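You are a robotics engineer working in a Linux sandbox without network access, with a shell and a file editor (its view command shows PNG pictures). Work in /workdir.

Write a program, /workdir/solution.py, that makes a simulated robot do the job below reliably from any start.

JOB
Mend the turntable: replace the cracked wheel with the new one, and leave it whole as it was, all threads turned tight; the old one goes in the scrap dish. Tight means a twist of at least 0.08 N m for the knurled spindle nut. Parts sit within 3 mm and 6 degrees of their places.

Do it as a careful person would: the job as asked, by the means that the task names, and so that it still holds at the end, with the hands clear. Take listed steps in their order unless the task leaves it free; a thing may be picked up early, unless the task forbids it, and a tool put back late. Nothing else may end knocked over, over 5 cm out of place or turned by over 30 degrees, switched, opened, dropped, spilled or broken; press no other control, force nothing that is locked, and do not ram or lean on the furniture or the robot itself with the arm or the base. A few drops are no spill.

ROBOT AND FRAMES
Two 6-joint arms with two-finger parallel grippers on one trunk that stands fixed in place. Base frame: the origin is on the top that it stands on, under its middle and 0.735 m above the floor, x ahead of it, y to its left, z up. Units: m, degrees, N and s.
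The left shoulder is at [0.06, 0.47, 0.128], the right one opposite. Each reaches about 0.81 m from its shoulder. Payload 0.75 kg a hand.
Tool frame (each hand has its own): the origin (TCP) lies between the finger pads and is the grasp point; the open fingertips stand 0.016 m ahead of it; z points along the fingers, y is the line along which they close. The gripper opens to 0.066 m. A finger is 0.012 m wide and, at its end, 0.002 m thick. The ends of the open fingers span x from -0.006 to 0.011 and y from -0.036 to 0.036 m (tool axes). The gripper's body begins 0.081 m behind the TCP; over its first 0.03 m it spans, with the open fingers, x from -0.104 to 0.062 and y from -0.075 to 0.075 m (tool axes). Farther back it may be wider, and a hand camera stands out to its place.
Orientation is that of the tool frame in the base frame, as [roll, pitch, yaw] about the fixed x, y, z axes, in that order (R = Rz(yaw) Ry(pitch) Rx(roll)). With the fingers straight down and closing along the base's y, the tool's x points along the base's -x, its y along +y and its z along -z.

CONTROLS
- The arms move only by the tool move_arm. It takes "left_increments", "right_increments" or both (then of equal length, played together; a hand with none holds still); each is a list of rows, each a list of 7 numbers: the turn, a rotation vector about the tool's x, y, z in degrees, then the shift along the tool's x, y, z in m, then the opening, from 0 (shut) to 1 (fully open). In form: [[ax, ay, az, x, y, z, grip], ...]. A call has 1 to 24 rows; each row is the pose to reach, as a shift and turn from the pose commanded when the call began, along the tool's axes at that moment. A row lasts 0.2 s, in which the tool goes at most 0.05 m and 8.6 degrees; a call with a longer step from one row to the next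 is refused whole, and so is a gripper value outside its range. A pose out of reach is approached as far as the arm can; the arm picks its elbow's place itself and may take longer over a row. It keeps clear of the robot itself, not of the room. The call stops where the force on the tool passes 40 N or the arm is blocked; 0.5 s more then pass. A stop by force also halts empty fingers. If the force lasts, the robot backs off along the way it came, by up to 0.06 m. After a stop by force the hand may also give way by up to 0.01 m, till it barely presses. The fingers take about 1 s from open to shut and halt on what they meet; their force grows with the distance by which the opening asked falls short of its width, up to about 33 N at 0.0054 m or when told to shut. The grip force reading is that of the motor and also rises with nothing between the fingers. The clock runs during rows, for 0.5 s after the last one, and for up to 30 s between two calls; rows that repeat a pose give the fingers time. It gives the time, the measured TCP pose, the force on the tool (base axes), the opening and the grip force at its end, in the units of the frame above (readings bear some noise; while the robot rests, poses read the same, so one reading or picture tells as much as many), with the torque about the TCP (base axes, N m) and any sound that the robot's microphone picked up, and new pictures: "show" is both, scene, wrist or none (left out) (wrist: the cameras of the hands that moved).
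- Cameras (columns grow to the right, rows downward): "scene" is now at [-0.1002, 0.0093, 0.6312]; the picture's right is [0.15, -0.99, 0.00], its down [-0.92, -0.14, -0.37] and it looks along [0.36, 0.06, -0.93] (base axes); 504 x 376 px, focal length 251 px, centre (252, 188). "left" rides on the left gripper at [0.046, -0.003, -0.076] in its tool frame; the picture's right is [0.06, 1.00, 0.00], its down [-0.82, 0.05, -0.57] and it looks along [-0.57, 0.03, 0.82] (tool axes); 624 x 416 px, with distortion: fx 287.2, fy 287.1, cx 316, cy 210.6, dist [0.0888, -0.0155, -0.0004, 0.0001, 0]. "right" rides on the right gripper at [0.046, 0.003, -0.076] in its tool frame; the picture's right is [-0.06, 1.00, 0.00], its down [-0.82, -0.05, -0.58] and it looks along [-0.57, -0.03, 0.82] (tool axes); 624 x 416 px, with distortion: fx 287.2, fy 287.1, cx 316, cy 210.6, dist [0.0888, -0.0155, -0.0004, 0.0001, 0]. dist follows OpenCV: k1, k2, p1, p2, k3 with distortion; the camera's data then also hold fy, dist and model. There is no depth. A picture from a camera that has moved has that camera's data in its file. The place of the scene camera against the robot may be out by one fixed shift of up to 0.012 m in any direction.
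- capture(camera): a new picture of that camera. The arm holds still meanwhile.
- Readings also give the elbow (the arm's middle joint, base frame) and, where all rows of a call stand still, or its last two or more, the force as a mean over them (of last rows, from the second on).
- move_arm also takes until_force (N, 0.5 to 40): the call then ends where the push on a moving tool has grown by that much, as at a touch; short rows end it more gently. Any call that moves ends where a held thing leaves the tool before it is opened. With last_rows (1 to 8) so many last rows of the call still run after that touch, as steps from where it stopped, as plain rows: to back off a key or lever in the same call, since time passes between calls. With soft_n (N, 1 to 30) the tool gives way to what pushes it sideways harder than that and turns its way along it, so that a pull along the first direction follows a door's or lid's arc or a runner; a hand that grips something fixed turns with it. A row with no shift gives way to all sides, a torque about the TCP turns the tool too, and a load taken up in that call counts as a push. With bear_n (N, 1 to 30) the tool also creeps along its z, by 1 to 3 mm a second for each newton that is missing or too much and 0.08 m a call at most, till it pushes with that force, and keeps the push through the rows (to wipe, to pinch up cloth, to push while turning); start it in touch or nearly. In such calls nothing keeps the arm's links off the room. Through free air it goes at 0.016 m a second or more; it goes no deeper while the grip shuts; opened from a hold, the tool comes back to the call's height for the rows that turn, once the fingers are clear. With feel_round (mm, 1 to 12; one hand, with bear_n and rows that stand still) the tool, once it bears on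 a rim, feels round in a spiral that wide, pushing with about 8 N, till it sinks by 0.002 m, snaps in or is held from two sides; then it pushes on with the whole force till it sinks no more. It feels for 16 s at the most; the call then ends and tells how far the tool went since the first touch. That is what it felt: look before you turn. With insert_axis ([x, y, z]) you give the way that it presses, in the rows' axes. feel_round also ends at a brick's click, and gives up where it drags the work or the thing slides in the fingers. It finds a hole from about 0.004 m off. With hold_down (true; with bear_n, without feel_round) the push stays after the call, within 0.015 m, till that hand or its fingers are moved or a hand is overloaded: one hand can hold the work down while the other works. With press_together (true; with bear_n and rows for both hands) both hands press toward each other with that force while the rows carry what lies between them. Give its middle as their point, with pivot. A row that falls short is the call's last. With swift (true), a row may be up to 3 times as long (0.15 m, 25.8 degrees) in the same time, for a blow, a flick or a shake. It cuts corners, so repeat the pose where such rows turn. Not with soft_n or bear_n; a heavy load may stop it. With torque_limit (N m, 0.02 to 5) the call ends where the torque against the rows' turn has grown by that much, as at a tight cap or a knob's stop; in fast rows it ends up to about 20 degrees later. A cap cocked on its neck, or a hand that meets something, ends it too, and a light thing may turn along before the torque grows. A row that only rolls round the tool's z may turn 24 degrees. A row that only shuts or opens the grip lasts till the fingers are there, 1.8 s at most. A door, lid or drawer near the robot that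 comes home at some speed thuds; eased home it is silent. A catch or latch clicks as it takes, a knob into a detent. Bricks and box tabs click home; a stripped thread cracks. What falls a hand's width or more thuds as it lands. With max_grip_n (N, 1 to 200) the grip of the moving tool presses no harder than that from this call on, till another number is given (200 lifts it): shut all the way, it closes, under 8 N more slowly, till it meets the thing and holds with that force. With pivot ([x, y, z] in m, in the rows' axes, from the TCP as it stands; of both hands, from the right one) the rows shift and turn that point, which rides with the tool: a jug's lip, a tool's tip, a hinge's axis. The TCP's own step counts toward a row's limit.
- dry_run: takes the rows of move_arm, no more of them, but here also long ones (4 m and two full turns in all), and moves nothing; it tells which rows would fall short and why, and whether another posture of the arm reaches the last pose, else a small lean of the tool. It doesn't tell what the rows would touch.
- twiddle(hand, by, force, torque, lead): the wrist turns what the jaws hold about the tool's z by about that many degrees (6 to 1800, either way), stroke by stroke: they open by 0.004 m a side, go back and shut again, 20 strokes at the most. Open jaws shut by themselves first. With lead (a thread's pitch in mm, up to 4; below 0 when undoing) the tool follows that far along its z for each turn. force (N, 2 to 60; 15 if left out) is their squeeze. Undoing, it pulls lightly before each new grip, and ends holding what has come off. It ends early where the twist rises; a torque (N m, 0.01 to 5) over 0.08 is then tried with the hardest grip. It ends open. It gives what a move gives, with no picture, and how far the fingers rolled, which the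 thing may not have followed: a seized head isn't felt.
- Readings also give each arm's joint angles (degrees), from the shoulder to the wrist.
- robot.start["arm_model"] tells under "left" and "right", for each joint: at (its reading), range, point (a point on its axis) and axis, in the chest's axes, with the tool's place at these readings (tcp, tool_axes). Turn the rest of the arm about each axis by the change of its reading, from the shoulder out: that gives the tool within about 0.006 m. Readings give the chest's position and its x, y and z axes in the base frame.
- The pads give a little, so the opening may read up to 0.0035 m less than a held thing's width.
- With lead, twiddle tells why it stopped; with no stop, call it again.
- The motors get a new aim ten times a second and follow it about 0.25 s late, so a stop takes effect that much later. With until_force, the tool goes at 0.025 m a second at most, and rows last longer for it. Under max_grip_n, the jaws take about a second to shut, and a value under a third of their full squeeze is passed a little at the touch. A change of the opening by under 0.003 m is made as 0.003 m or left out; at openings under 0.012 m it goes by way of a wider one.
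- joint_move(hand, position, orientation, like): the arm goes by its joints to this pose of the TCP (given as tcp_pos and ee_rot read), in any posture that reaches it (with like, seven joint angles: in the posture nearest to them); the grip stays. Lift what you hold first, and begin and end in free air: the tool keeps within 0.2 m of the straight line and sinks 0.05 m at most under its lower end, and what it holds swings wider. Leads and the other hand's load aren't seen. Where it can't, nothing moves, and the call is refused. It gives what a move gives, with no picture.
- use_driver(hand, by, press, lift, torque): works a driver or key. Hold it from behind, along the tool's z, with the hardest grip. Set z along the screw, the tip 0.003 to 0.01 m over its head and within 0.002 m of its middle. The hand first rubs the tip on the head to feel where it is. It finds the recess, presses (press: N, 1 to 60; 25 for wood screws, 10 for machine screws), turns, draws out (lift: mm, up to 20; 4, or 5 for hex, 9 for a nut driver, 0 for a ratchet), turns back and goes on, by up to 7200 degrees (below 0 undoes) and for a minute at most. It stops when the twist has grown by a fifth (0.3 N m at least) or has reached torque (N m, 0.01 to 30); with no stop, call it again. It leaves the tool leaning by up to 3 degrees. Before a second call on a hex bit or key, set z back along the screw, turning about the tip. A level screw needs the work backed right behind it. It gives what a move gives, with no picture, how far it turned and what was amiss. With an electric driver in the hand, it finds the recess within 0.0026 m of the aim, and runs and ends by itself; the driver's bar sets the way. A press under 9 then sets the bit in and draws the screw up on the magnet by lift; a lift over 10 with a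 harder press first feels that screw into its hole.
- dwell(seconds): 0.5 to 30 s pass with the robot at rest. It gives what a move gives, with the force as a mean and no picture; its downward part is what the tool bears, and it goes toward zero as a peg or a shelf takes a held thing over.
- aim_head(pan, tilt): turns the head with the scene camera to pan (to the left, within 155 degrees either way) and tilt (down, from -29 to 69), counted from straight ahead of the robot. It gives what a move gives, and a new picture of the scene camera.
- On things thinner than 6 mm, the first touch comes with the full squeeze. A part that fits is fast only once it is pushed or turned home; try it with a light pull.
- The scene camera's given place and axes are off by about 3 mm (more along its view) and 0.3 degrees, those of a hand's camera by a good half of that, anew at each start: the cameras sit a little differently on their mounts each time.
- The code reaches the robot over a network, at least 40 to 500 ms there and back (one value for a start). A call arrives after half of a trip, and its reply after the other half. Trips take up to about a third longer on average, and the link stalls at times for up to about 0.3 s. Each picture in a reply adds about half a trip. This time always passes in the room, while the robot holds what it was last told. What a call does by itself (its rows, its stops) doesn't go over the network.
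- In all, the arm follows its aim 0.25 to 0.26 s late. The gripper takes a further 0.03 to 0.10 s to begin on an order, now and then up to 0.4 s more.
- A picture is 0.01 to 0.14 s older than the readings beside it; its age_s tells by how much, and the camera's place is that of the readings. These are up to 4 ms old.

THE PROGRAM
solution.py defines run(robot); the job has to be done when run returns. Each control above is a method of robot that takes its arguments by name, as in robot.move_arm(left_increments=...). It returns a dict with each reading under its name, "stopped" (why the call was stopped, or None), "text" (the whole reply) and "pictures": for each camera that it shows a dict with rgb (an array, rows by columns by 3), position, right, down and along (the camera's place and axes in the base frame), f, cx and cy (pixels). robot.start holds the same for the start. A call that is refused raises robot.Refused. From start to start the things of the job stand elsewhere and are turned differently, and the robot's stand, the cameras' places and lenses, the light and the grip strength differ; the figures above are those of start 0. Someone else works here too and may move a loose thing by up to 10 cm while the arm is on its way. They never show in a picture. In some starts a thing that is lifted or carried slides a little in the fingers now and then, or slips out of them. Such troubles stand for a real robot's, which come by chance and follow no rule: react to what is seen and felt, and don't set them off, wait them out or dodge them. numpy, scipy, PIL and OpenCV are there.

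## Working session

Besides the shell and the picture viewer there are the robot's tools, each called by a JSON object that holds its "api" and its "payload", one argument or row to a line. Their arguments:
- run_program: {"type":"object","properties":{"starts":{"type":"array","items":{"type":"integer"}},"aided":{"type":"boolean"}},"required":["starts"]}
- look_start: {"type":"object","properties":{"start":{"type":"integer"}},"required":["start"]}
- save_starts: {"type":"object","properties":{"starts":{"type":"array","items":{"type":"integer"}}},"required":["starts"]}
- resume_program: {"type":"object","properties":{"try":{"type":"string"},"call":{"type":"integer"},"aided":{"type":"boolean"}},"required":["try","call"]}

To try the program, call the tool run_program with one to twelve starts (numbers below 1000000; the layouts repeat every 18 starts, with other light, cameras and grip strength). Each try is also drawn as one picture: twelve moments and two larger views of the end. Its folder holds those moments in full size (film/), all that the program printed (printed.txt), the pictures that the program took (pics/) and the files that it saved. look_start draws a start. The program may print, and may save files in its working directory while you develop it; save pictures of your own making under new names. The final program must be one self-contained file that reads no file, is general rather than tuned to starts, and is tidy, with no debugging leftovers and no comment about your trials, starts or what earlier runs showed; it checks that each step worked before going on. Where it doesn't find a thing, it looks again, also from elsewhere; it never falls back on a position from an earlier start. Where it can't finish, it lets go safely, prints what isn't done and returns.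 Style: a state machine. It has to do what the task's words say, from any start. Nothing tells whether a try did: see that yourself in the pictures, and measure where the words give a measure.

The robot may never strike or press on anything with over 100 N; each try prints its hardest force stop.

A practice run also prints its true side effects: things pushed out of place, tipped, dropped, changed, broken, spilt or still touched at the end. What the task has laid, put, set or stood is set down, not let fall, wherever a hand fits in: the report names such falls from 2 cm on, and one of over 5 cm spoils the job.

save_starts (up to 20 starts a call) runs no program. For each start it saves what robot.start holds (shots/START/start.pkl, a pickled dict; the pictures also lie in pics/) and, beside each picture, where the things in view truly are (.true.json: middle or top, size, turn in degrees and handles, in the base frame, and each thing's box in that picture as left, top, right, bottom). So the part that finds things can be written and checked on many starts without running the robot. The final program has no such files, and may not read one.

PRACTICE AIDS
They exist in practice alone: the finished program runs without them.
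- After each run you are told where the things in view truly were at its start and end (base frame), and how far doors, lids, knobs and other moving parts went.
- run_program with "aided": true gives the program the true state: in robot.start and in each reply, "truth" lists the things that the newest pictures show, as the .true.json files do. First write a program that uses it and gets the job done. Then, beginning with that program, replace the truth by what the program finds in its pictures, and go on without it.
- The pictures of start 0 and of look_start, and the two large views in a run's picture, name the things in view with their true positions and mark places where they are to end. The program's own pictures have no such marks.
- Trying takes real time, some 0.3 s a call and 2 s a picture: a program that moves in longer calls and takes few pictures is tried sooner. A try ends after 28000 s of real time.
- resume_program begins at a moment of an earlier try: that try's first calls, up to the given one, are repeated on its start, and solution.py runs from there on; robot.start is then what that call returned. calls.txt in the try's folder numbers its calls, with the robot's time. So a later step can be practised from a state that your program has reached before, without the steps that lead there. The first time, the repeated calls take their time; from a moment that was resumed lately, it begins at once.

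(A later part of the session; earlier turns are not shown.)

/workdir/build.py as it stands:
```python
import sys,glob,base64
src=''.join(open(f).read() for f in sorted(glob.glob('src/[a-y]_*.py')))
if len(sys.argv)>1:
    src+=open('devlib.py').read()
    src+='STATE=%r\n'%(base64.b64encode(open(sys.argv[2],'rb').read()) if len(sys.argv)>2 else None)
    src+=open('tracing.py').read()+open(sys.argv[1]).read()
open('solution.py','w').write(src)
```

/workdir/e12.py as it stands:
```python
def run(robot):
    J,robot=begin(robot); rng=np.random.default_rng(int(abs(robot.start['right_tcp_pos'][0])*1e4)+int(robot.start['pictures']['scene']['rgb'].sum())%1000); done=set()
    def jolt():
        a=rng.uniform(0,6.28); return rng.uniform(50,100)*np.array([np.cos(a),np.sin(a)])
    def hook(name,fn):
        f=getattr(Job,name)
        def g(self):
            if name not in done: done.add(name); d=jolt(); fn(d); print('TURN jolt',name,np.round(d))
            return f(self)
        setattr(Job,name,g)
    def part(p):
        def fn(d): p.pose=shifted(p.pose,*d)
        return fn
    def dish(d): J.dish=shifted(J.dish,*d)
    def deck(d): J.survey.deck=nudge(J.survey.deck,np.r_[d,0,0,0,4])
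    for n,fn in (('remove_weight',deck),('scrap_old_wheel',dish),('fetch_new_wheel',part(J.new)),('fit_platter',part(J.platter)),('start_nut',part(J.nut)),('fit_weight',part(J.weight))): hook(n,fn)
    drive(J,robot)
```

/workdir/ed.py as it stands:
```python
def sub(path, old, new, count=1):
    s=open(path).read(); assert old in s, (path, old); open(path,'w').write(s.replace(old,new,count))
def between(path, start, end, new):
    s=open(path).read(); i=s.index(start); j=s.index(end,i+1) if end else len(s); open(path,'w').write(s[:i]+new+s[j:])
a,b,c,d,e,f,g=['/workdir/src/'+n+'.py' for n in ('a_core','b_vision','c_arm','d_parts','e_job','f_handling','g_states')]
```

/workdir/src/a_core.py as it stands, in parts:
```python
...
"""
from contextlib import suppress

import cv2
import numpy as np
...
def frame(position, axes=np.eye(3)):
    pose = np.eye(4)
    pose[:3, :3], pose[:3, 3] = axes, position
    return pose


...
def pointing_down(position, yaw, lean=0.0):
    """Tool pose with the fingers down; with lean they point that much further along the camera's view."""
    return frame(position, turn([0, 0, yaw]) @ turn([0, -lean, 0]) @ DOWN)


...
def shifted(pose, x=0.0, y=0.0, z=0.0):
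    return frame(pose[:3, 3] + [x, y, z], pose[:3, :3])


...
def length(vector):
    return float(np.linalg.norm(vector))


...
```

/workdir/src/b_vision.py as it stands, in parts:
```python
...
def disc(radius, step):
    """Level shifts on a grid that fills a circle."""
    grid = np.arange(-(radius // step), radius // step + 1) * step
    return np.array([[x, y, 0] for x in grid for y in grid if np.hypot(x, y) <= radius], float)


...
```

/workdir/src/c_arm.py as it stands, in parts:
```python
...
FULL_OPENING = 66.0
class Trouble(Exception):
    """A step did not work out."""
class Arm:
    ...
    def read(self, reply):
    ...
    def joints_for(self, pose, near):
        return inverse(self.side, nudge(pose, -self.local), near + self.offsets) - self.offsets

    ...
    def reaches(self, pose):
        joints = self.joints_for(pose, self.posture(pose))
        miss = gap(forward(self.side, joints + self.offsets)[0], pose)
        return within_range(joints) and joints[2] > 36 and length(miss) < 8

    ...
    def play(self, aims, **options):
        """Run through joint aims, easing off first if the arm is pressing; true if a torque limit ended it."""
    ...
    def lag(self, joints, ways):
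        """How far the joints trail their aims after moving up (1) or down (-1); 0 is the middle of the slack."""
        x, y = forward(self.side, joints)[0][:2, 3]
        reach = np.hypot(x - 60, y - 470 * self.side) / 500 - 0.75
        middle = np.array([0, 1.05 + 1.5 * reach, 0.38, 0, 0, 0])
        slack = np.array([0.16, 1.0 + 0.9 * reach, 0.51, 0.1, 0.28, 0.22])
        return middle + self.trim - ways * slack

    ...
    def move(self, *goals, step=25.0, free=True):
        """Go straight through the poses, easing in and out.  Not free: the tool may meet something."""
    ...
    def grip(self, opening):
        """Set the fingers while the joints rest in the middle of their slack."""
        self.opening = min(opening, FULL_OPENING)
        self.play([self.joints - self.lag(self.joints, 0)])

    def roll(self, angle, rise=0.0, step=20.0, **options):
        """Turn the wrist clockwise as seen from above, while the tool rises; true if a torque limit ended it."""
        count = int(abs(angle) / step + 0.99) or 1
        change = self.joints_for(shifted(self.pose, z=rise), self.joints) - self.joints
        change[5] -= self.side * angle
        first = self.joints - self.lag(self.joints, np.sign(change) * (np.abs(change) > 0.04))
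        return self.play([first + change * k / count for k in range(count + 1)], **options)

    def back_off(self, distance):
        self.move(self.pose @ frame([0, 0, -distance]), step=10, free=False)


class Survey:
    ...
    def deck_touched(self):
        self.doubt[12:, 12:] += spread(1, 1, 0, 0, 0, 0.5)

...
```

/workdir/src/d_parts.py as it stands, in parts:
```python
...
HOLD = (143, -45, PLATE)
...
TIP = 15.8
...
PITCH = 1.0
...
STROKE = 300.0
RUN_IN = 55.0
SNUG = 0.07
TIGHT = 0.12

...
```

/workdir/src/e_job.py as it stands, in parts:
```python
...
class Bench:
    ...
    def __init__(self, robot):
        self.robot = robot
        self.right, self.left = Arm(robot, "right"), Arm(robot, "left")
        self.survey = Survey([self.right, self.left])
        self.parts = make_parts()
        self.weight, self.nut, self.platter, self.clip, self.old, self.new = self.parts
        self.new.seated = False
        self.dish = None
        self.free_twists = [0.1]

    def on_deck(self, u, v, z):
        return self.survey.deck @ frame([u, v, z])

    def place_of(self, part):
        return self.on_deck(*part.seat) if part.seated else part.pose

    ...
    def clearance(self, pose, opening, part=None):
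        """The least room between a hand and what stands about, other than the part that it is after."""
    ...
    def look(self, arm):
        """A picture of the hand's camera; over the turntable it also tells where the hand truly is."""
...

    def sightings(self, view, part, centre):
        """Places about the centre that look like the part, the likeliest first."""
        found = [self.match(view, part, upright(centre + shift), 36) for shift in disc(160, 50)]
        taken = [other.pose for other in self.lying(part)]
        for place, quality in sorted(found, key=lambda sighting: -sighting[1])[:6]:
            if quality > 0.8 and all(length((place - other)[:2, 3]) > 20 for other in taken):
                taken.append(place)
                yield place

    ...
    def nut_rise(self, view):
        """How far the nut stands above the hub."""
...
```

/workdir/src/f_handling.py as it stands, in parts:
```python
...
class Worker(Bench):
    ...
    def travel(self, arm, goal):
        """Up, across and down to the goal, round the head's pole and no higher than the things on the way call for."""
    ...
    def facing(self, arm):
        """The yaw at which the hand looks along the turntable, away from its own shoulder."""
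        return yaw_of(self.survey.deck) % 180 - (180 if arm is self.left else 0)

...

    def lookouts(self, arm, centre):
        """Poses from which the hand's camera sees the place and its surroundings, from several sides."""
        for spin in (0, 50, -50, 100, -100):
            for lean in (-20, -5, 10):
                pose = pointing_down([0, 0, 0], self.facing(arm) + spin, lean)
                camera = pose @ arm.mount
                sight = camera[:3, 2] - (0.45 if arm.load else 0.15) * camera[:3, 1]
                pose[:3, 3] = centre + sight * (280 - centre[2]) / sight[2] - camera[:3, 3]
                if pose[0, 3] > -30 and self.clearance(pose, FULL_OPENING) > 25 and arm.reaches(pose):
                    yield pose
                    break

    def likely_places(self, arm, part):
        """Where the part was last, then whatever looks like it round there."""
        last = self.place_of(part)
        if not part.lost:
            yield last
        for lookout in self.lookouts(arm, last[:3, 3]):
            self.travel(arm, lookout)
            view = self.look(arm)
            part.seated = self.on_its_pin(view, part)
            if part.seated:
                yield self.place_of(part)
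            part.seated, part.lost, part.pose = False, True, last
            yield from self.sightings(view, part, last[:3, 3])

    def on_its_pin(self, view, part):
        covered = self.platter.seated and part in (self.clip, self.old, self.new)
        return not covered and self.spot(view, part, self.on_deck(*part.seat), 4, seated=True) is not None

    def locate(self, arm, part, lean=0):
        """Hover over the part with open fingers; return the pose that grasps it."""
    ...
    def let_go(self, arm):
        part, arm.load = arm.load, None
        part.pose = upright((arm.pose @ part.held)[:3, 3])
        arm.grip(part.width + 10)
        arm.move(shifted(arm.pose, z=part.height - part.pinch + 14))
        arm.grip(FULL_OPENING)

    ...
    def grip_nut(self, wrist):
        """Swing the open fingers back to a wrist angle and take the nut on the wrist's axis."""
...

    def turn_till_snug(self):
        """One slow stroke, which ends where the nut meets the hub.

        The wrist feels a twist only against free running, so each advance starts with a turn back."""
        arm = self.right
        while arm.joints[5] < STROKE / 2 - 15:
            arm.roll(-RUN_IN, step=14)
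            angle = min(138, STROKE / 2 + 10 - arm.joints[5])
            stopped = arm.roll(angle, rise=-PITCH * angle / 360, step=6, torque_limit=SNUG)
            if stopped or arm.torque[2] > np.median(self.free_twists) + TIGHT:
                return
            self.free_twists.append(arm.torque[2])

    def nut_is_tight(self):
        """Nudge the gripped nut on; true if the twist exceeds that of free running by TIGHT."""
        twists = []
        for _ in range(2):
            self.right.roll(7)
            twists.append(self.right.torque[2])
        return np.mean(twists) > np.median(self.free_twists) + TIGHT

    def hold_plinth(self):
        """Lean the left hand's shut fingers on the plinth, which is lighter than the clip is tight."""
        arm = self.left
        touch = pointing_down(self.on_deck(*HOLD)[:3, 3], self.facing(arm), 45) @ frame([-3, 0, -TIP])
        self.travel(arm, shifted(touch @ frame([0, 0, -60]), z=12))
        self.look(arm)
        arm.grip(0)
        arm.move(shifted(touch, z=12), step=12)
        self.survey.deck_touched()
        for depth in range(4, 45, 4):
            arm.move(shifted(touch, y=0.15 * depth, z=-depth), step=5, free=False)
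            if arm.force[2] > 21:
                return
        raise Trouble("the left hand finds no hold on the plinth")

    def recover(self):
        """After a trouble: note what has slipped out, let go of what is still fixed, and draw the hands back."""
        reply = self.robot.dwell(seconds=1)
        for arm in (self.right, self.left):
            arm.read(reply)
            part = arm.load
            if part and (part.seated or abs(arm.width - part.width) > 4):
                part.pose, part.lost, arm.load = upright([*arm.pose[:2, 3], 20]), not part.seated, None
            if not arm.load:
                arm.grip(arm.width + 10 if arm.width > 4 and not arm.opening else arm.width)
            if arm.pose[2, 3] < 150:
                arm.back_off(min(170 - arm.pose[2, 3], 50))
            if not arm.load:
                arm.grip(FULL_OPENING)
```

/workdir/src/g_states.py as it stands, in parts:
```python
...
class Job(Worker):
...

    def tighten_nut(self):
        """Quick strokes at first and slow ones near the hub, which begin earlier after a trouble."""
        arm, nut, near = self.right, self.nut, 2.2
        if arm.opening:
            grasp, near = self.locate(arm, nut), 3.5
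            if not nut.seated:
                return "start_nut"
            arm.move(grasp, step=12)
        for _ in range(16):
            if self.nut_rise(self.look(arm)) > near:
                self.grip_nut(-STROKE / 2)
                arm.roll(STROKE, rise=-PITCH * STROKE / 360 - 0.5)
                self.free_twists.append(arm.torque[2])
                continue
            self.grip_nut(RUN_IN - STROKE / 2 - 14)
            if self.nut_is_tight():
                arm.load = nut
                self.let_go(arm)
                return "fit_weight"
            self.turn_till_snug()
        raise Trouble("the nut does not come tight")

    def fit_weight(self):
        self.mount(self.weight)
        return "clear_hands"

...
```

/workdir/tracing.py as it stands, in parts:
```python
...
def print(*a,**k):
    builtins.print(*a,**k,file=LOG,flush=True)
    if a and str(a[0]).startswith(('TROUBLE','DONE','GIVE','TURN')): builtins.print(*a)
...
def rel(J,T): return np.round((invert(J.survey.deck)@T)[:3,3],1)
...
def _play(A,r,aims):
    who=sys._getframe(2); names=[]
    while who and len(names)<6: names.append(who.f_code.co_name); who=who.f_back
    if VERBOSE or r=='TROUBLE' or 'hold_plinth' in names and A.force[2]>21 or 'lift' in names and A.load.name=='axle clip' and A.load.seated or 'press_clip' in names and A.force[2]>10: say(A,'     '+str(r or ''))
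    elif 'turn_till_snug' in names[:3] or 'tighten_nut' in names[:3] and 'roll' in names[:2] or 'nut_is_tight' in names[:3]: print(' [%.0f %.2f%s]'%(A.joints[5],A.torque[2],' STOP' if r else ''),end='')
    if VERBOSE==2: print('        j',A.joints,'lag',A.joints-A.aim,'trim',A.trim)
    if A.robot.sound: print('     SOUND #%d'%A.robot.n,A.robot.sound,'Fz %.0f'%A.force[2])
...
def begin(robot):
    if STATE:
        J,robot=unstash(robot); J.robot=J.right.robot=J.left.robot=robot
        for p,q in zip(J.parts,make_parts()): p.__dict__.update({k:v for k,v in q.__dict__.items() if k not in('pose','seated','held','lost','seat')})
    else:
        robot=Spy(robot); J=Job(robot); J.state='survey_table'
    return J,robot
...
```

View /workdir/v/a.png

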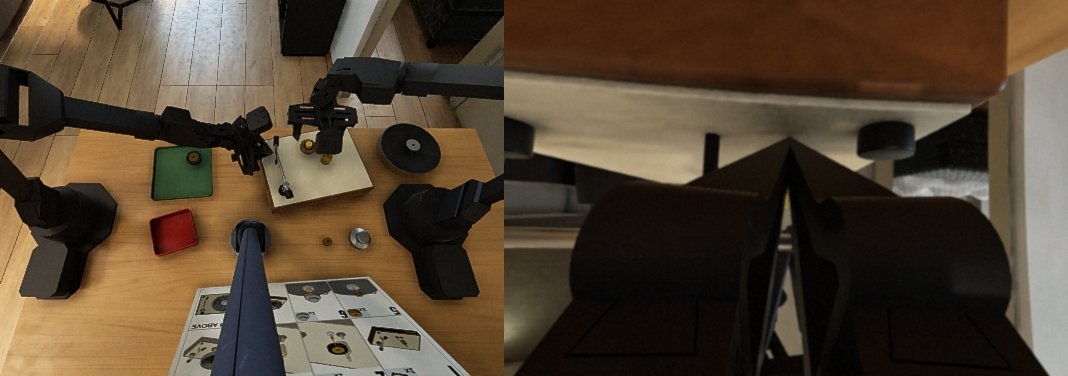

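```bash
cd /workdir && cat > e9.py <<'EOF'
def run(robot):
    J,robot=begin(robot); arm=J.right; nut=J.nut
    arm.move(J.locate(arm,nut),step=12)
    def attempt(f):
        try: return f()
        except Trouble as e:
            J.recover(); arm.move(J.locate(arm,nut),step=12); return 'TROUBLE '+str(e)[45:80]
    def cycle(lim,step):
        J.look(arm); J.grip_nut(-95); arm.roll(-55,step=14); tb=arm.torque[2]; p=rel(J,arm.pose)[:2]
        r=arm.roll(23*step,rise=-step*23/360,step=step,torque_limit=lim)
        return '%s j %.0f back %.2f Tz %.2f moved %.1f'%(r,arm.joints[5],tb,arm.torque[2],length(rel(J,arm.pose)[:2]-p))
    def free(lim):
        J.look(arm); J.grip_nut(150); arm.roll(-300,rise=.8); J.grip_nut(-150); out=[]
        for k in range(2):
            arm.roll(-14); out.append((arm.roll(138,rise=-.4,step=6,torque_limit=lim),round(arm.joints[5])))
        J.grip_nut(-150); out.append((arm.roll(138,rise=-.4,step=6,torque_limit=lim),round(arm.joints[5])))
        return out
    for lim,step in ((0.02,6),(0.04,6),(0.07,6)):
        for k in range(4): print('TURN',lim,step,attempt(lambda:cycle(lim,step)))
    for lim in (0.02,0.04,0.02): print('TURN free',lim,attempt(lambda:free(lim)))
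EOF
python3 build.py e9.py runs/041_start401/state422.pkl
```

```text
(no output)
```

{"api": "resume_program", "payload": {
  "try": "041_start401",
  "call": 422
}}

```text
start 401: the program ran to its end; ended at 965 s after 197 calls; force stops 2, the hardest at 40 N; side effects: turntable nut is still touched; picture: runs/043_start401/film.png
truly, at the start (base frame, m): turntable middle [0.186, -0.088, 0.054], turned 85.0 degrees; new wheel middle [0.247, 0.17, 0.017], turned 84.0 degrees; platter middle [0.183, -0.123, 0.08], turned 85.0 degrees; record weight middle [0.183, -0.123, 0.117], turned 85.0 degrees; turntable scrap top [0.042, 0.209, 0.004], turned 77.0 degrees; spares tray middle [0.216, 0.208, 0.006], turned 84.0 degrees; scrap dish middle [0.042, 0.209, 0.011], turned 77.0 degrees
truly, at the end (base frame, m): turntable middle [0.199, -0.086, 0.054], turned 87.0 degrees; platter middle [0.197, -0.121, 0.08], turned 87.0 degrees; record weight middle [0.008, -0.284, 0.017], turned 85.0 degrees; knurled spindle nut middle [0.197, -0.121, 0.106], turned -31.0 degrees; cracked wheel middle [0.043, 0.203, 0.009], turned 85.0 degrees; turntable scrap top [0.042, 0.207, 0.004], turned 78.0 degrees; spares tray middle [0.215, 0.208, 0.006], turned 84.0 degrees; scrap dish middle [0.042, 0.207, 0.011], turned 78.0 degrees; turntable leaflet middle [-0.198, -0.086, 0.133], turned 79.0 degrees
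TURN 0.02 6 True j -78 back -0.08 Tz -0.07 moved 2.4
TURN 0.02 6 True j -75 back -0.07 Tz -0.09 moved 2.9
TURN 0.02 6 TROUBLE nd): the force on the tool passed i
TURN 0.02 6 False j -12 back 0.02 Tz 0.27 moved 8.3
TURN 0.04 6 True j -82 back 0.00 Tz -0.17 moved 1.3
TURN 0.04 6 False j -14 back -0.04 Tz 0.39 moved 1.6
TURN 0.04 6 False j -13 back -0.08 Tz 0.30 moved 1.8
TURN 0.04 6 False j -12 back 0.00 Tz 0.20 moved 9.6
TURN 0.07 6 True j -82 back -0.08 Tz -0.15 moved 1.6
TURN 0.07 6 False j -15 back -0.07 Tz 0.25 moved 1.8
TURN 0.07 6 False j -14 back -0.10 Tz 0.40 moved 1.3
TURN 0.07 6 False j -13 back -0.06 Tz 0.26 moved 6.8
TURN free 0.02 TROUBLE 
TURN free 0.04 [(False, -26), (False, 99), (True, -43)]
TURN free 0.02 [(False, -26), (False, 97), (True, -28)]
```

```bash
cd /workdir && cat > e9.py <<'EOF'
def run(robot):
    J,robot=begin(robot); arm=J.right; nut=J.nut
    arm.move(J.locate(arm,nut),step=12)
    def yaw():
        J.look(arm); return [t['yaw'] for t in robot.last['truth'] if 'nut' in t['name']][0]
    def attempt(f):
        try: return f()
        except Trouble as e:
            J.recover(); arm.move(J.locate(arm,nut),step=12); return 'TROUBLE '+str(e)[45:80]
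    def cycle(run_in,step,pure,lim=0.05):
        J.look(arm); J.grip_nut(20); arm.roll(-130,step=14); y=yaw(); J.grip_nut(-60)
        arm.roll(-((run_in-30-y+180)%360-180),step=14); y0=yaw(); j0=arm.joints[5]; p=rel(J,arm.pose)[:2]
        n=min(int((run_in+35)/step),23)
        if pure:
            rep=robot.move_arm(right_increments=[[0,0,step*k,0,0,0,0] for k in range(1,n+1)],torque_limit=lim); arm.read(rep); arm.aim=arm.joints.copy()+(0 if rep['stopped'] else -arm.lag(arm.joints,0)); r=(rep['stopped'] or '')[:28]
        else: r=arm.roll(n*step,rise=-step*n/360,step=step,torque_limit=lim)
        tz=arm.torque[2]
        return '%s yaw %d>%d turned %.0f of %d Tz %.2f moved %.1f'%(r,y0,yaw(),arm.joints[5]-j0,n*step,tz,length(rel(J,arm.pose)[:2]-p))
    for rep in range(3):
        for run_in,step in ((30,6),(55,6),(85,6),(30,3)):
            for pure in (0,1): print('TURN',run_in,step,'pure' if pure else 'roll',attempt(lambda:cycle(run_in,step,pure)))
EOF
python3 build.py e9.py runs/041_start401/state422.pkl
```

```text
(no output)
```

{"api": "resume_program", "payload": {
  "try": "041_start401",
  "call": 422,
  "aided": true
}}

```text
start 401: the program ran to its end; ended at 1127 s after 384 calls; force stops 0; side effects: turntable nut is still touched; picture: runs/044_start401/film.png
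truly, at the start (base frame, m): turntable middle [0.186, -0.088, 0.054], turned 85.0 degrees; new wheel middle [0.247, 0.17, 0.017], turned 84.0 degrees; platter middle [0.183, -0.123, 0.08], turned 85.0 degrees; record weight middle [0.183, -0.123, 0.117], turned 85.0 degrees; turntable scrap top [0.042, 0.209, 0.004], turned 77.0 degrees; spares tray middle [0.216, 0.208, 0.006], turned 84.0 degrees; scrap dish middle [0.042, 0.209, 0.011], turned 77.0 degrees
truly, at the end (base frame, m): turntable middle [0.186, -0.087, 0.054], turned 85.0 degrees; platter middle [0.183, -0.122, 0.08], turned 84.0 degrees; record weight middle [0.008, -0.284, 0.017], turned 85.0 degrees; knurled spindle nut middle [0.183, -0.122, 0.106], turned -30.0 degrees; cracked wheel middle [0.043, 0.203, 0.009], turned 85.0 degrees; turntable scrap top [0.042, 0.207, 0.004], turned 78.0 degrees; spares tray middle [0.215, 0.208, 0.006], turned 84.0 degrees; scrap dish middle [0.042, 0.207, 0.011], turned 78.0 degrees; turntable leaflet middle [-0.198, -0.086, 0.133], turned 79.0 degrees
TURN 30 6 roll False yaw 0>-34 turned 58 of 60 Tz 0.40 moved 1.4
TURN 30 6 pure stopped in row 6 (right hand yaw -4>-33 turned 30 of 60 Tz -0.04 moved 0.5
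TURN 55 6 roll False yaw 24>-34 turned 88 of 90 Tz 0.41 moved 1.4
TURN 55 6 pure stopped in row 11 (right han yaw 25>-33 turned 59 of 90 Tz -0.24 moved 0.5
TURN 85 6 roll False yaw 56>-34 turned 118 of 120 Tz 0.40 moved 1.6
TURN 85 6 pure stopped in row 16 (right han yaw 56>-33 turned 91 of 120 Tz -0.23 moved 0.3
TURN 30 3 roll False yaw 1>-34 turned 61 of 63 Tz 0.38 moved 1.4
TURN 30 3 pure stopped in row 10 (right han yaw -1>-27 turned 26 of 63 Tz -0.08 moved 0.3
TURN 30 6 roll False yaw -1>-34 turned 59 of 60 Tz 0.38 moved 2.0
TURN 30 6 pure stopped in row 4 (right hand yaw -3>-21 turned 16 of 60 Tz -0.13 moved 0.1
TURN 55 6 roll False yaw 25>-34 turned 89 of 90 Tz 0.26 moved 0.4
TURN 55 6 pure stopped in row 11 (right han yaw 25>-33 turned 60 of 90 Tz -0.22 moved 0.5
TURN 85 6 roll False yaw 53>-34 turned 119 of 120 Tz 0.41 moved 2.1
TURN 85 6 pure stopped in row 16 (right han yaw 53>-33 turned 88 of 120 Tz -0.16 moved 0.5
TURN 30 3 roll True yaw 0>-33 turned 35 of 63 Tz -0.20 moved 0.4
TURN 30 3 pure stopped in row 13 (right han yaw -2>-33 turned 32 of 63 Tz -0.11 moved 0.7
TURN 30 6 roll False yaw -6>-34 turned 59 of 60 Tz 0.30 moved 6.0
TURN 30 6 pure stopped in row 7 (right hand yaw -2>-33 turned 35 of 60 Tz -0.17 moved 0.1
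TURN 55 6 roll False yaw 25>-34 turned 88 of 90 Tz 0.40 moved 1.2
TURN 55 6 pure stopped in row 9 (right hand yaw 25>-21 turned 45 of 90 Tz -0.21 moved 0.1
TURN 85 6 roll False yaw 56>-34 turned 119 of 120 Tz 0.16 moved 4.5
TURN 85 6 pure stopped in row 17 (right han yaw 56>-33 turned 90 of 120 Tz -0.22 moved 0.1
TURN 30 3 roll False yaw 0>-34 turned 62 of 63 Tz 0.32 moved 1.3
TURN 30 3 pure stopped in row 11 (right han yaw 0>-30 turned 29 of 63 Tz -0.17 moved 0.2
```

```bash
cd /workdir && python3 - <<'EOF'
from ed import *
between(c,"    def roll(self","    def back_off",'''    def roll(self, angle, rise=0.0, step=20.0, **options):
        """Turn the wrist clockwise as seen from above, while the tool rises; true if a torque limit ended it.

        The first row is a short turn, as it also takes up the joints' slack and gives a torque limit its sense."""
        lead = 4 / max(abs(angle), 4)
        shares = np.linspace(lead, 1, 1 + int(np.ceil((1 - lead) * abs(angle) / step)))
        change = self.joints_for(shifted(self.pose, z=rise), self.joints) - self.joints
        change[5] -= self.side * angle
        first = self.joints - self.lag(self.joints, np.sign(change) * (np.abs(change) > 0.04))
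        return self.play([first + change * share for share in shares], **options)

''')
between(f,"    def turn_till_snug(self):","    def recover",'''    def nut_is_tight(self):
        """Nudge the nut on with a fresh grip; true if it withstands a twist of TIGHT."""
        self.grip_nut(0)
        twists = []
        for _ in range(2):
            self.right.roll(7)
            twists.append(self.right.torque[2])
        return max(twists) > TIGHT

    def hold_plinth(self):
        """Lean the left hand's shut fingers on the plinth, which is lighter than the clip is tight."""
        arm = self.left
        touch = pointing_down(self.on_deck(*HOLD)[:3, 3], self.facing(arm), 45) @ frame([-3, 0, -TIP])
        self.travel(arm, shifted(touch @ frame([0, 0, -60]), z=12))
        self.look(arm)
        arm.grip(0)
        arm.move(shifted(touch, z=12), step=12)
        self.survey.deck_touched()
        for depth in range(4, 50, 5):
            arm.move(shifted(touch, y=0.15 * depth, z=-depth), step=8, free=False)
            if arm.pose[2, 3] < touch[2, 3] - 8:
                raise Trouble("the left hand finds no hold on the plinth")
            if arm.force[2] > 21:
                return

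''')
between(f,"    def lookouts(self","    def on_its_pin",'''    def lookouts(self, arm, centre):
        """Poses from which the hand's camera sees the place and its surroundings, from several sides."""
        inward = np.array([170, 250 * arm.side, centre[2]]) - centre
        for spin in (0, 50, -50, 100, -100):
            for share, lean in product((0, 0.25, 0.5), (-20, -5, 10)):
                pose = pointing_down([0, 0, 0], self.facing(arm) + spin, lean)
                camera = pose @ arm.mount
                sight = camera[:3, 2] - (0.45 if arm.load else 0.15) * camera[:3, 1]
                pose[:3, 3] = centre + share * inward + sight * (280 - centre[2]) / sight[2] - camera[:3, 3]
                if pose[0, 3] > -30 and self.clearance(pose, FULL_OPENING) > 25 and arm.reaches(pose):
                    yield pose
                    break

    def likely_places(self, arm, part):
        """Where the part was last, then whatever looks like it in a widening circle round there."""
        last = self.place_of(part)
        if not part.lost:
            yield last
        for count, lookout in enumerate(self.lookouts(arm, last[:3, 3])):
            self.travel(arm, lookout)
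            view = self.look(arm)
            part.seated = self.on_its_pin(view, part)
            if part.seated:
                yield self.place_of(part)
            part.seated, part.lost, part.pose = False, True, last
            yield from self.sightings(view, part, last[:3, 3], 160 + 35 * count)

''')
sub(e,"def sightings(self, view, part, centre):","def sightings(self, view, part, centre, radius):")
sub(e,"for shift in disc(160, 50)]","for shift in disc(radius, 50)]")
sub(e,"        self.free_twists = [0.1]\n","")
sub(a,"from contextlib import suppress\n","from contextlib import suppress\nfrom itertools import product\n")
sub(d,"RUN_IN = 55.0\nSNUG = 0.07\nTIGHT = 0.12","SNUG = 0.1\nTIGHT = 0.16")
between(g,"    def tighten_nut(self):","    def fit_weight",'''    def tighten_nut(self):
        arm, nut = self.right, self.nut
        if arm.opening:
            grasp = self.locate(arm, nut)
            if not nut.seated:
                return "start_nut"
            arm.move(grasp, step=12)
        snug = False
        for _ in range(14):
            down = self.nut_rise(self.look(arm)) < 2.5
            if snug and down and self.nut_is_tight():
                arm.load = nut
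                self.let_go(arm)
                return "fit_weight"
            self.grip_nut(-STROKE / 2)
            snug = arm.roll(STROKE, rise=-PITCH * STROKE / 360 - 0.5, step=13, torque_limit=SNUG)
        raise Trouble("the nut does not come tight")

''')
sub('tracing.py',"'turn_till_snug' in names[:3] or 'tighten_nut' in names[:3] and 'roll' in names[:2] or","'tighten_nut' in names[:3] and 'roll' in names[:2] or")
EOF
sed -n '/def _play/,/^VERBOSE/p' tracing.py; python3 build.py e12.py
```

```text
def _play(A,r,aims):
    who=sys._getframe(2); names=[]
    while who and len(names)<6: names.append(who.f_code.co_name); who=who.f_back
    if VERBOSE or r=='TROUBLE' or 'hold_plinth' in names and A.force[2]>21 or 'lift' in names and A.load.name=='axle clip' and A.load.seated or 'press_clip' in names and A.force[2]>10: say(A,'     '+str(r or ''))
    elif 'tighten_nut' in names[:3] and 'roll' in names[:2] or 'nut_is_tight' in names[:3]: print(' [%.0f %.2f%s]'%(A.joints[5],A.torque[2],' STOP' if r else ''),end='')
    if VERBOSE==2: print('        j',A.joints,'lag',A.joints-A.aim,'trim',A.trim)
    if A.robot.sound: print('     SOUND #%d'%A.robot.n,A.robot.sound,'Fz %.0f'%A.force[2])
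VERBOSE=False
```

{"api": "run_program", "payload": {
  "starts": [413,416,411,503,505,508,510,515]
}}

```text
start 413: the program ran to its end; ended at 667 s after 419 calls; force stops 0; side effects: none; picture: runs/045_start413/film.png
truly, at the start (base frame, m): turntable middle [0.207, -0.165, 0.054], turned 104.0 degrees; new wheel middle [0.239, 0.166, 0.017], turned 95.0 degrees; platter middle [0.216, -0.199, 0.08], turned 104.0 degrees; record weight middle [0.216, -0.199, 0.117], turned 104.0 degrees; turntable scrap top [0.022, 0.199, 0.004], turned 108.0 degrees; spares tray middle [0.201, 0.198, 0.006], turned 95.0 degrees
truly, at the end (base frame, m): turntable middle [0.203, -0.172, 0.054], turned 102.0 degrees; new wheel middle [0.249, -0.161, 0.064], turned 95.0 degrees; platter middle [0.21, -0.207, 0.08], turned 102.0 degrees; record weight middle [0.209, -0.206, 0.117], turned 104.0 degrees; cracked wheel middle [0.019, 0.196, 0.009], turned 101.0 degrees; turntable scrap top [0.024, 0.199, 0.004], turned 107.0 degrees; spares tray middle [0.201, 0.198, 0.006], turned 95.0 degrees; scrap dish middle [0.024, 0.199, 0.011], turned 107.0 degrees
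TURN jolt remove_weight [81. 48.]
TURN jolt scrap_old_wheel [ 61. -20.]
TURN jolt fetch_new_wheel [ 32. -51.]
TURN jolt fit_platter [68. 21.]
TURN jolt start_nut [ 14. -65.]
TURN jolt fit_weight [40. 57.]
DONE

start 416: the program ran to its end; ended at 745 s after 459 calls; force stops 0; side effects: none; picture: runs/045_start416/film.png
truly, at the start (base frame, m): turntable middle [0.192, -0.041, 0.054], turned 83.0 degrees; new wheel middle [0.248, 0.254, 0.017], turned 93.0 degrees; platter middle [0.188, -0.076, 0.08], turned 83.0 degrees; record weight middle [0.188, -0.076, 0.117], turned 83.0 degrees; turntable scrap top [0.031, 0.213, 0.004], turned 87.0 degrees; spares tray middle [0.211, 0.287, 0.006], turned 93.0 degrees; scrap dish middle [0.031, 0.213, 0.011], turned 87.0 degrees
truly, at the end (base frame, m): turntable middle [0.19, -0.048, 0.054], turned 82.0 degrees; new wheel middle [0.237, -0.052, 0.064], turned 94.0 degrees; platter middle [0.185, -0.082, 0.08], turned 81.0 degrees; record weight middle [0.185, -0.081, 0.117], turned 87.0 degrees; axle clip middle [0.237, -0.052, 0.074], turned 5.0 degrees; cracked wheel middle [0.031, 0.213, 0.009], turned 83.0 degrees; turntable scrap top [0.031, 0.212, 0.004], turned 87.0 degrees; spares tray middle [0.211, 0.287, 0.006], turned 93.0 degrees; scrap dish middle [0.031, 0.212, 0.011], turned 87.0 degrees
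TURN jolt remove_weight [ -4. -61.]
TURN jolt scrap_old_wheel [25. 48.]
TURN jolt fetch_new_wheel [23. 77.]
TURN jolt fit_platter [ 86. -28.]
TURN jolt start_nut [-17.  93.]
TURN jolt fit_weight [-52. -15.]
DONE

start 411: the program ran to its end; ended at 732 s after 454 calls; force stops 0; side effects: none; picture: runs/045_start411/film.png
truly, at the start (base frame, m): turntable middle [0.208, -0.082, 0.054], turned 89.0 degrees; new wheel middle [0.242, 0.226, 0.017], turned 81.0 degrees; platter middle [0.207, -0.117, 0.08], turned 89.0 degrees; record weight middle [0.207, -0.117, 0.117], turned 89.0 degrees; turntable scrap top [0.025, 0.224, 0.004], turned 103.0 degrees; spares tray middle [0.213, 0.267, 0.006], turned 81.0 degrees; scrap dish middle [0.025, 0.224, 0.011], turned 103.0 degrees
truly, at the end (base frame, m): turntable middle [0.205, -0.088, 0.054], turned 88.0 degrees; new wheel middle [0.251, -0.088, 0.064], turned 75.0 degrees; platter middle [0.203, -0.123, 0.08], turned 87.0 degrees; record weight middle [0.203, -0.123, 0.117], turned 88.0 degrees; axle clip middle [0.251, -0.088, 0.074], turned 12.0 degrees; knurled spindle nut middle [0.203, -0.123, 0.106], turned -36.0 degrees; cracked wheel middle [0.025, 0.224, 0.009], turned 80.0 degrees; turntable scrap top [0.025, 0.222, 0.004], turned 103.0 degrees; spares tray middle [0.213, 0.267, 0.006], turned 81.0 degrees; scrap dish middle [0.025, 0.222, 0.011], turned 103.0 degrees
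TURN jolt remove_weight [-74.  49.]
TURN jolt scrap_old_wheel [-3. 58.]
TURN jolt fetch_new_wheel [-47.  23.]
TURN jolt fit_platter [-27.  43.]
TURN jolt start_nut [-61.  -9.]
TURN jolt fit_weight [-61.  22.]
DONE

start 503: the program ran to its end; ended at 739 s after 467 calls; force stops 2, the hardest at 48 N; side effects: none; picture: runs/045_start503/film.png
truly, at the start (base frame, m): turntable middle [0.207, -0.165, 0.054], turned 104.0 degrees; new wheel middle [0.239, 0.166, 0.017], turned 95.0 degrees; platter middle [0.216, -0.199, 0.08], turned 104.0 degrees; record weight middle [0.216, -0.199, 0.117], turned 104.0 degrees; turntable scrap top [0.022, 0.199, 0.004], turned 108.0 degrees; spares tray middle [0.201, 0.198, 0.006], turned 95.0 degrees
truly, at the end (base frame, m): turntable middle [0.203, -0.172, 0.054], turned 102.0 degrees; new wheel middle [0.248, -0.16, 0.064], turned 94.0 degrees; platter middle [0.211, -0.207, 0.08], turned 102.0 degrees; record weight middle [0.007, -0.283, 0.017], turned 105.0 degrees; knurled spindle nut middle [0.211, -0.206, 0.106], turned -15.0 degrees; cracked wheel middle [0.019, 0.198, 0.009], turned 103.0 degrees; turntable scrap top [0.022, 0.199, 0.004], turned 108.0 degrees; spares tray middle [0.201, 0.198, 0.006], turned 95.0 degrees; turntable leaflet middle [-0.195, -0.089, 0.133], turned 94.0 degrees; scrap dish middle [0.022, 0.199, 0.011], turned 108.0 degrees
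TURN jolt remove_weight [11. 92.]
TURN jolt scrap_old_wheel [-54.  58.]
TURN jolt fetch_new_wheel [-41.  55.]
TURN jolt fit_platter [ 55. -73.]
TURN jolt start_nut [-17. -67.]
TURN jolt fit_weight [-14. -85.]
TROUBLE #435 fit_weight the right arm cannot go that way
TROUBLE #442 fit_weight the right arm was stopped in row 4 (right hand): the force on the tool passed its limit at 48 N (the readings are from after the s
TROUBLE #451 fit_weight the right arm cannot go that way
TROUBLE #458 fit_weight the right arm was stopped in row 5 (right hand): the force on the tool passed its limit at 46 N (the readings are from after the s
TROUBLE #467 fit_weight the right arm cannot go that way
GIVE UP

start 505: the program ran to its end; ended at 562 s after 320 calls; force stops 0; side effects: none; picture: runs/045_start505/film.png
truly, at the start (base frame, m): turntable middle [0.2, -0.124, 0.054], turned 83.0 degrees; new wheel middle [0.242, 0.125, 0.017], turned 73.0 degrees; platter middle [0.196, -0.159, 0.08], turned 83.0 degrees; record weight middle [0.196, -0.159, 0.117], turned 83.0 degrees; turntable scrap top [0.03, 0.214, 0.004], turned 72.0 degrees; spares tray middle [0.219, 0.169, 0.006], turned 73.0 degrees; scrap dish middle [0.03, 0.214, 0.011], turned 72.0 degrees
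truly, at the end (base frame, m): turntable middle [0.2, -0.125, 0.054], turned 83.0 degrees; new wheel middle [0.247, -0.128, 0.064], turned 69.0 degrees; platter middle [0.26, -0.472, 0.02], turned 83.0 degrees; record weight middle [0.0, -0.285, 0.017], turned 83.0 degrees; axle clip middle [0.247, -0.129, 0.074], turned 10.0 degrees; knurled spindle nut middle [-0.004, -0.201, 0.006], turned -172.0 degrees; cracked wheel middle [0.033, 0.208, 0.009], turned 83.0 degrees; turntable scrap top [0.03, 0.213, 0.004], turned 72.0 degrees; spares tray middle [0.219, 0.169, 0.006], turned 73.0 degrees; scrap dish middle [0.03, 0.213, 0.011], turned 72.0 degrees
TURN jolt remove_weight [ 55. -17.]
TURN jolt scrap_old_wheel [-55. -19.]
TURN jolt fetch_new_wheel [-79.  15.]
TURN jolt fit_platter [-63.   6.]
TROUBLE #284 fit_platter the right arm cannot go that way
TROUBLE #293 fit_platter the right arm cannot go that way
TROUBLE #302 fit_platter the right arm cannot go that way
TROUBLE #311 fit_platter the right arm cannot go that way
TROUBLE #320 fit_platter the right arm cannot go that way
GIVE UP

start 508: the program ran to its end; ended at 449 s after 302 calls; force stops 0; side effects: none; picture: runs/045_start508/film.png
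truly, at the start (base frame, m): turntable middle [0.189, -0.1, 0.054], turned 89.0 degrees; new wheel middle [0.257, 0.21, 0.017], turned 94.0 degrees; platter middle [0.188, -0.135, 0.08], turned 89.0 degrees; record weight middle [0.188, -0.135, 0.117], turned 89.0 degrees; turntable scrap top [0.016, 0.174, 0.004], turned 121.0 degrees; spares tray middle [0.22, 0.243, 0.006], turned 94.0 degrees; scrap dish middle [0.016, 0.174, 0.011], turned 121.0 degrees
truly, at the end (base frame, m): turntable middle [0.188, -0.102, 0.054], turned 89.0 degrees; new wheel middle [0.235, -0.101, 0.064], turned 95.0 degrees; platter middle [0.268, -0.472, 0.02], turned 89.0 degrees; record weight middle [0.005, -0.285, 0.017], turned 89.0 degrees; axle clip middle [0.235, -0.101, 0.074], turned 13.0 degrees; knurled spindle nut middle [0.001, -0.202, 0.006], turned -167.0 degrees; cracked wheel middle [0.012, 0.175, 0.009], turned 88.0 degrees; turntable scrap top [0.016, 0.174, 0.004], turned 121.0 degrees; spares tray middle [0.22, 0.243, 0.006], turned 94.0 degrees; scrap dish middle [0.016, 0.174, 0.011], turned 121.0 degrees
TURN jolt remove_weight [-63. -58.]
TURN jolt scrap_old_wheel [67. -5.]
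TURN jolt fetch_new_wheel [-59. -11.]
TURN jolt fit_platter [-97. -24.]
TROUBLE #274 fit_platter the right arm cannot go that way
TROUBLE #281 fit_platter the right arm cannot go that way
TROUBLE #288 fit_platter the right arm cannot go that way
TROUBLE #295 fit_platter the right arm cannot go that way
TROUBLE #302 fit_platter the right arm cannot go that way
GIVE UP

start 510: the program ran to its end; ended at 915 s after 476 calls; force stops 0; side effects: none; picture: runs/045_start510/film.png
truly, at the start (base frame, m): turntable middle [0.175, -0.192, 0.054], turned 91.0 degrees; new wheel middle [0.251, 0.159, 0.017], turned 103.0 degrees; platter middle [0.176, -0.227, 0.08], turned 91.0 degrees; record weight middle [0.176, -0.227, 0.117], turned 91.0 degrees; turntable scrap top [0.002, 0.167, 0.004], turned 104.0 degrees
truly, at the end (base frame, m): turntable middle [0.173, -0.197, 0.054], turned 90.0 degrees; new wheel middle [0.22, -0.195, 0.064], turned 105.0 degrees; platter middle [0.174, -0.232, 0.08], turned 90.0 degrees; record weight middle [0.174, -0.231, 0.117], turned 90.0 degrees; knurled spindle nut middle [0.173, -0.232, 0.106], turned -45.0 degrees; cracked wheel middle [-0.002, 0.163, 0.009], turned 89.0 degrees; turntable scrap top [0.003, 0.163, 0.004], turned 104.0 degrees; spares tray middle [0.209, 0.185, 0.006], turned 103.0 degrees; scrap dish middle [0.003, 0.163, 0.011], turned 104.0 degrees
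TURN jolt remove_weight [ 58. -47.]
TURN jolt scrap_old_wheel [ 23. -74.]
TURN jolt fetch_new_wheel [-79. -50.]
TURN jolt fit_platter [ -9. -77.]
TURN jolt start_nut [ 51. -73.]
TURN jolt fit_weight [53. 29.]
DONE

start 515: the program ran to its end; ended at 675 s after 426 calls; force stops 0; side effects: none; picture: runs/045_start515/film.png
truly, at the start (base frame, m): turntable middle [0.206, -0.117, 0.054], turned 102.0 degrees; new wheel middle [0.242, 0.143, 0.017], turned 94.0 degrees; platter middle [0.214, -0.152, 0.08], turned 102.0 degrees; record weight middle [0.214, -0.152, 0.117], turned 102.0 degrees; turntable scrap top [0.033, 0.161, 0.004], turned 87.0 degrees; spares tray middle [0.205, 0.176, 0.006], turned 94.0 degrees
truly, at the end (base frame, m): turntable middle [0.202, -0.125, 0.054], turned 100.0 degrees; new wheel middle [0.248, -0.114, 0.064], turned 93.0 degrees; platter middle [0.209, -0.159, 0.08], turned 100.0 degrees; record weight middle [0.209, -0.158, 0.117], turned 102.0 degrees; axle clip middle [0.248, -0.114, 0.074], turned 24.0 degrees; knurled spindle nut middle [0.209, -0.159, 0.106], turned -14.0 degrees; cracked wheel middle [0.034, 0.168, 0.009], turned 81.0 degrees; turntable scrap top [0.033, 0.16, 0.004], turned 87.0 degrees; spares tray middle [0.205, 0.175, 0.006], turned 94.0 degrees; scrap dish middle [0.033, 0.16, 0.011], turned 87.0 degrees
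TURN jolt remove_weight [28. 90.]
TURN jolt scrap_old_wheel [-61.  22.]
TURN jolt fetch_new_wheel [-77. -37.]
TURN jolt fit_platter [86.  7.]
TURN jolt start_nut [-9. 88.]
TURN jolt fit_weight [16. 57.]
DONE
```

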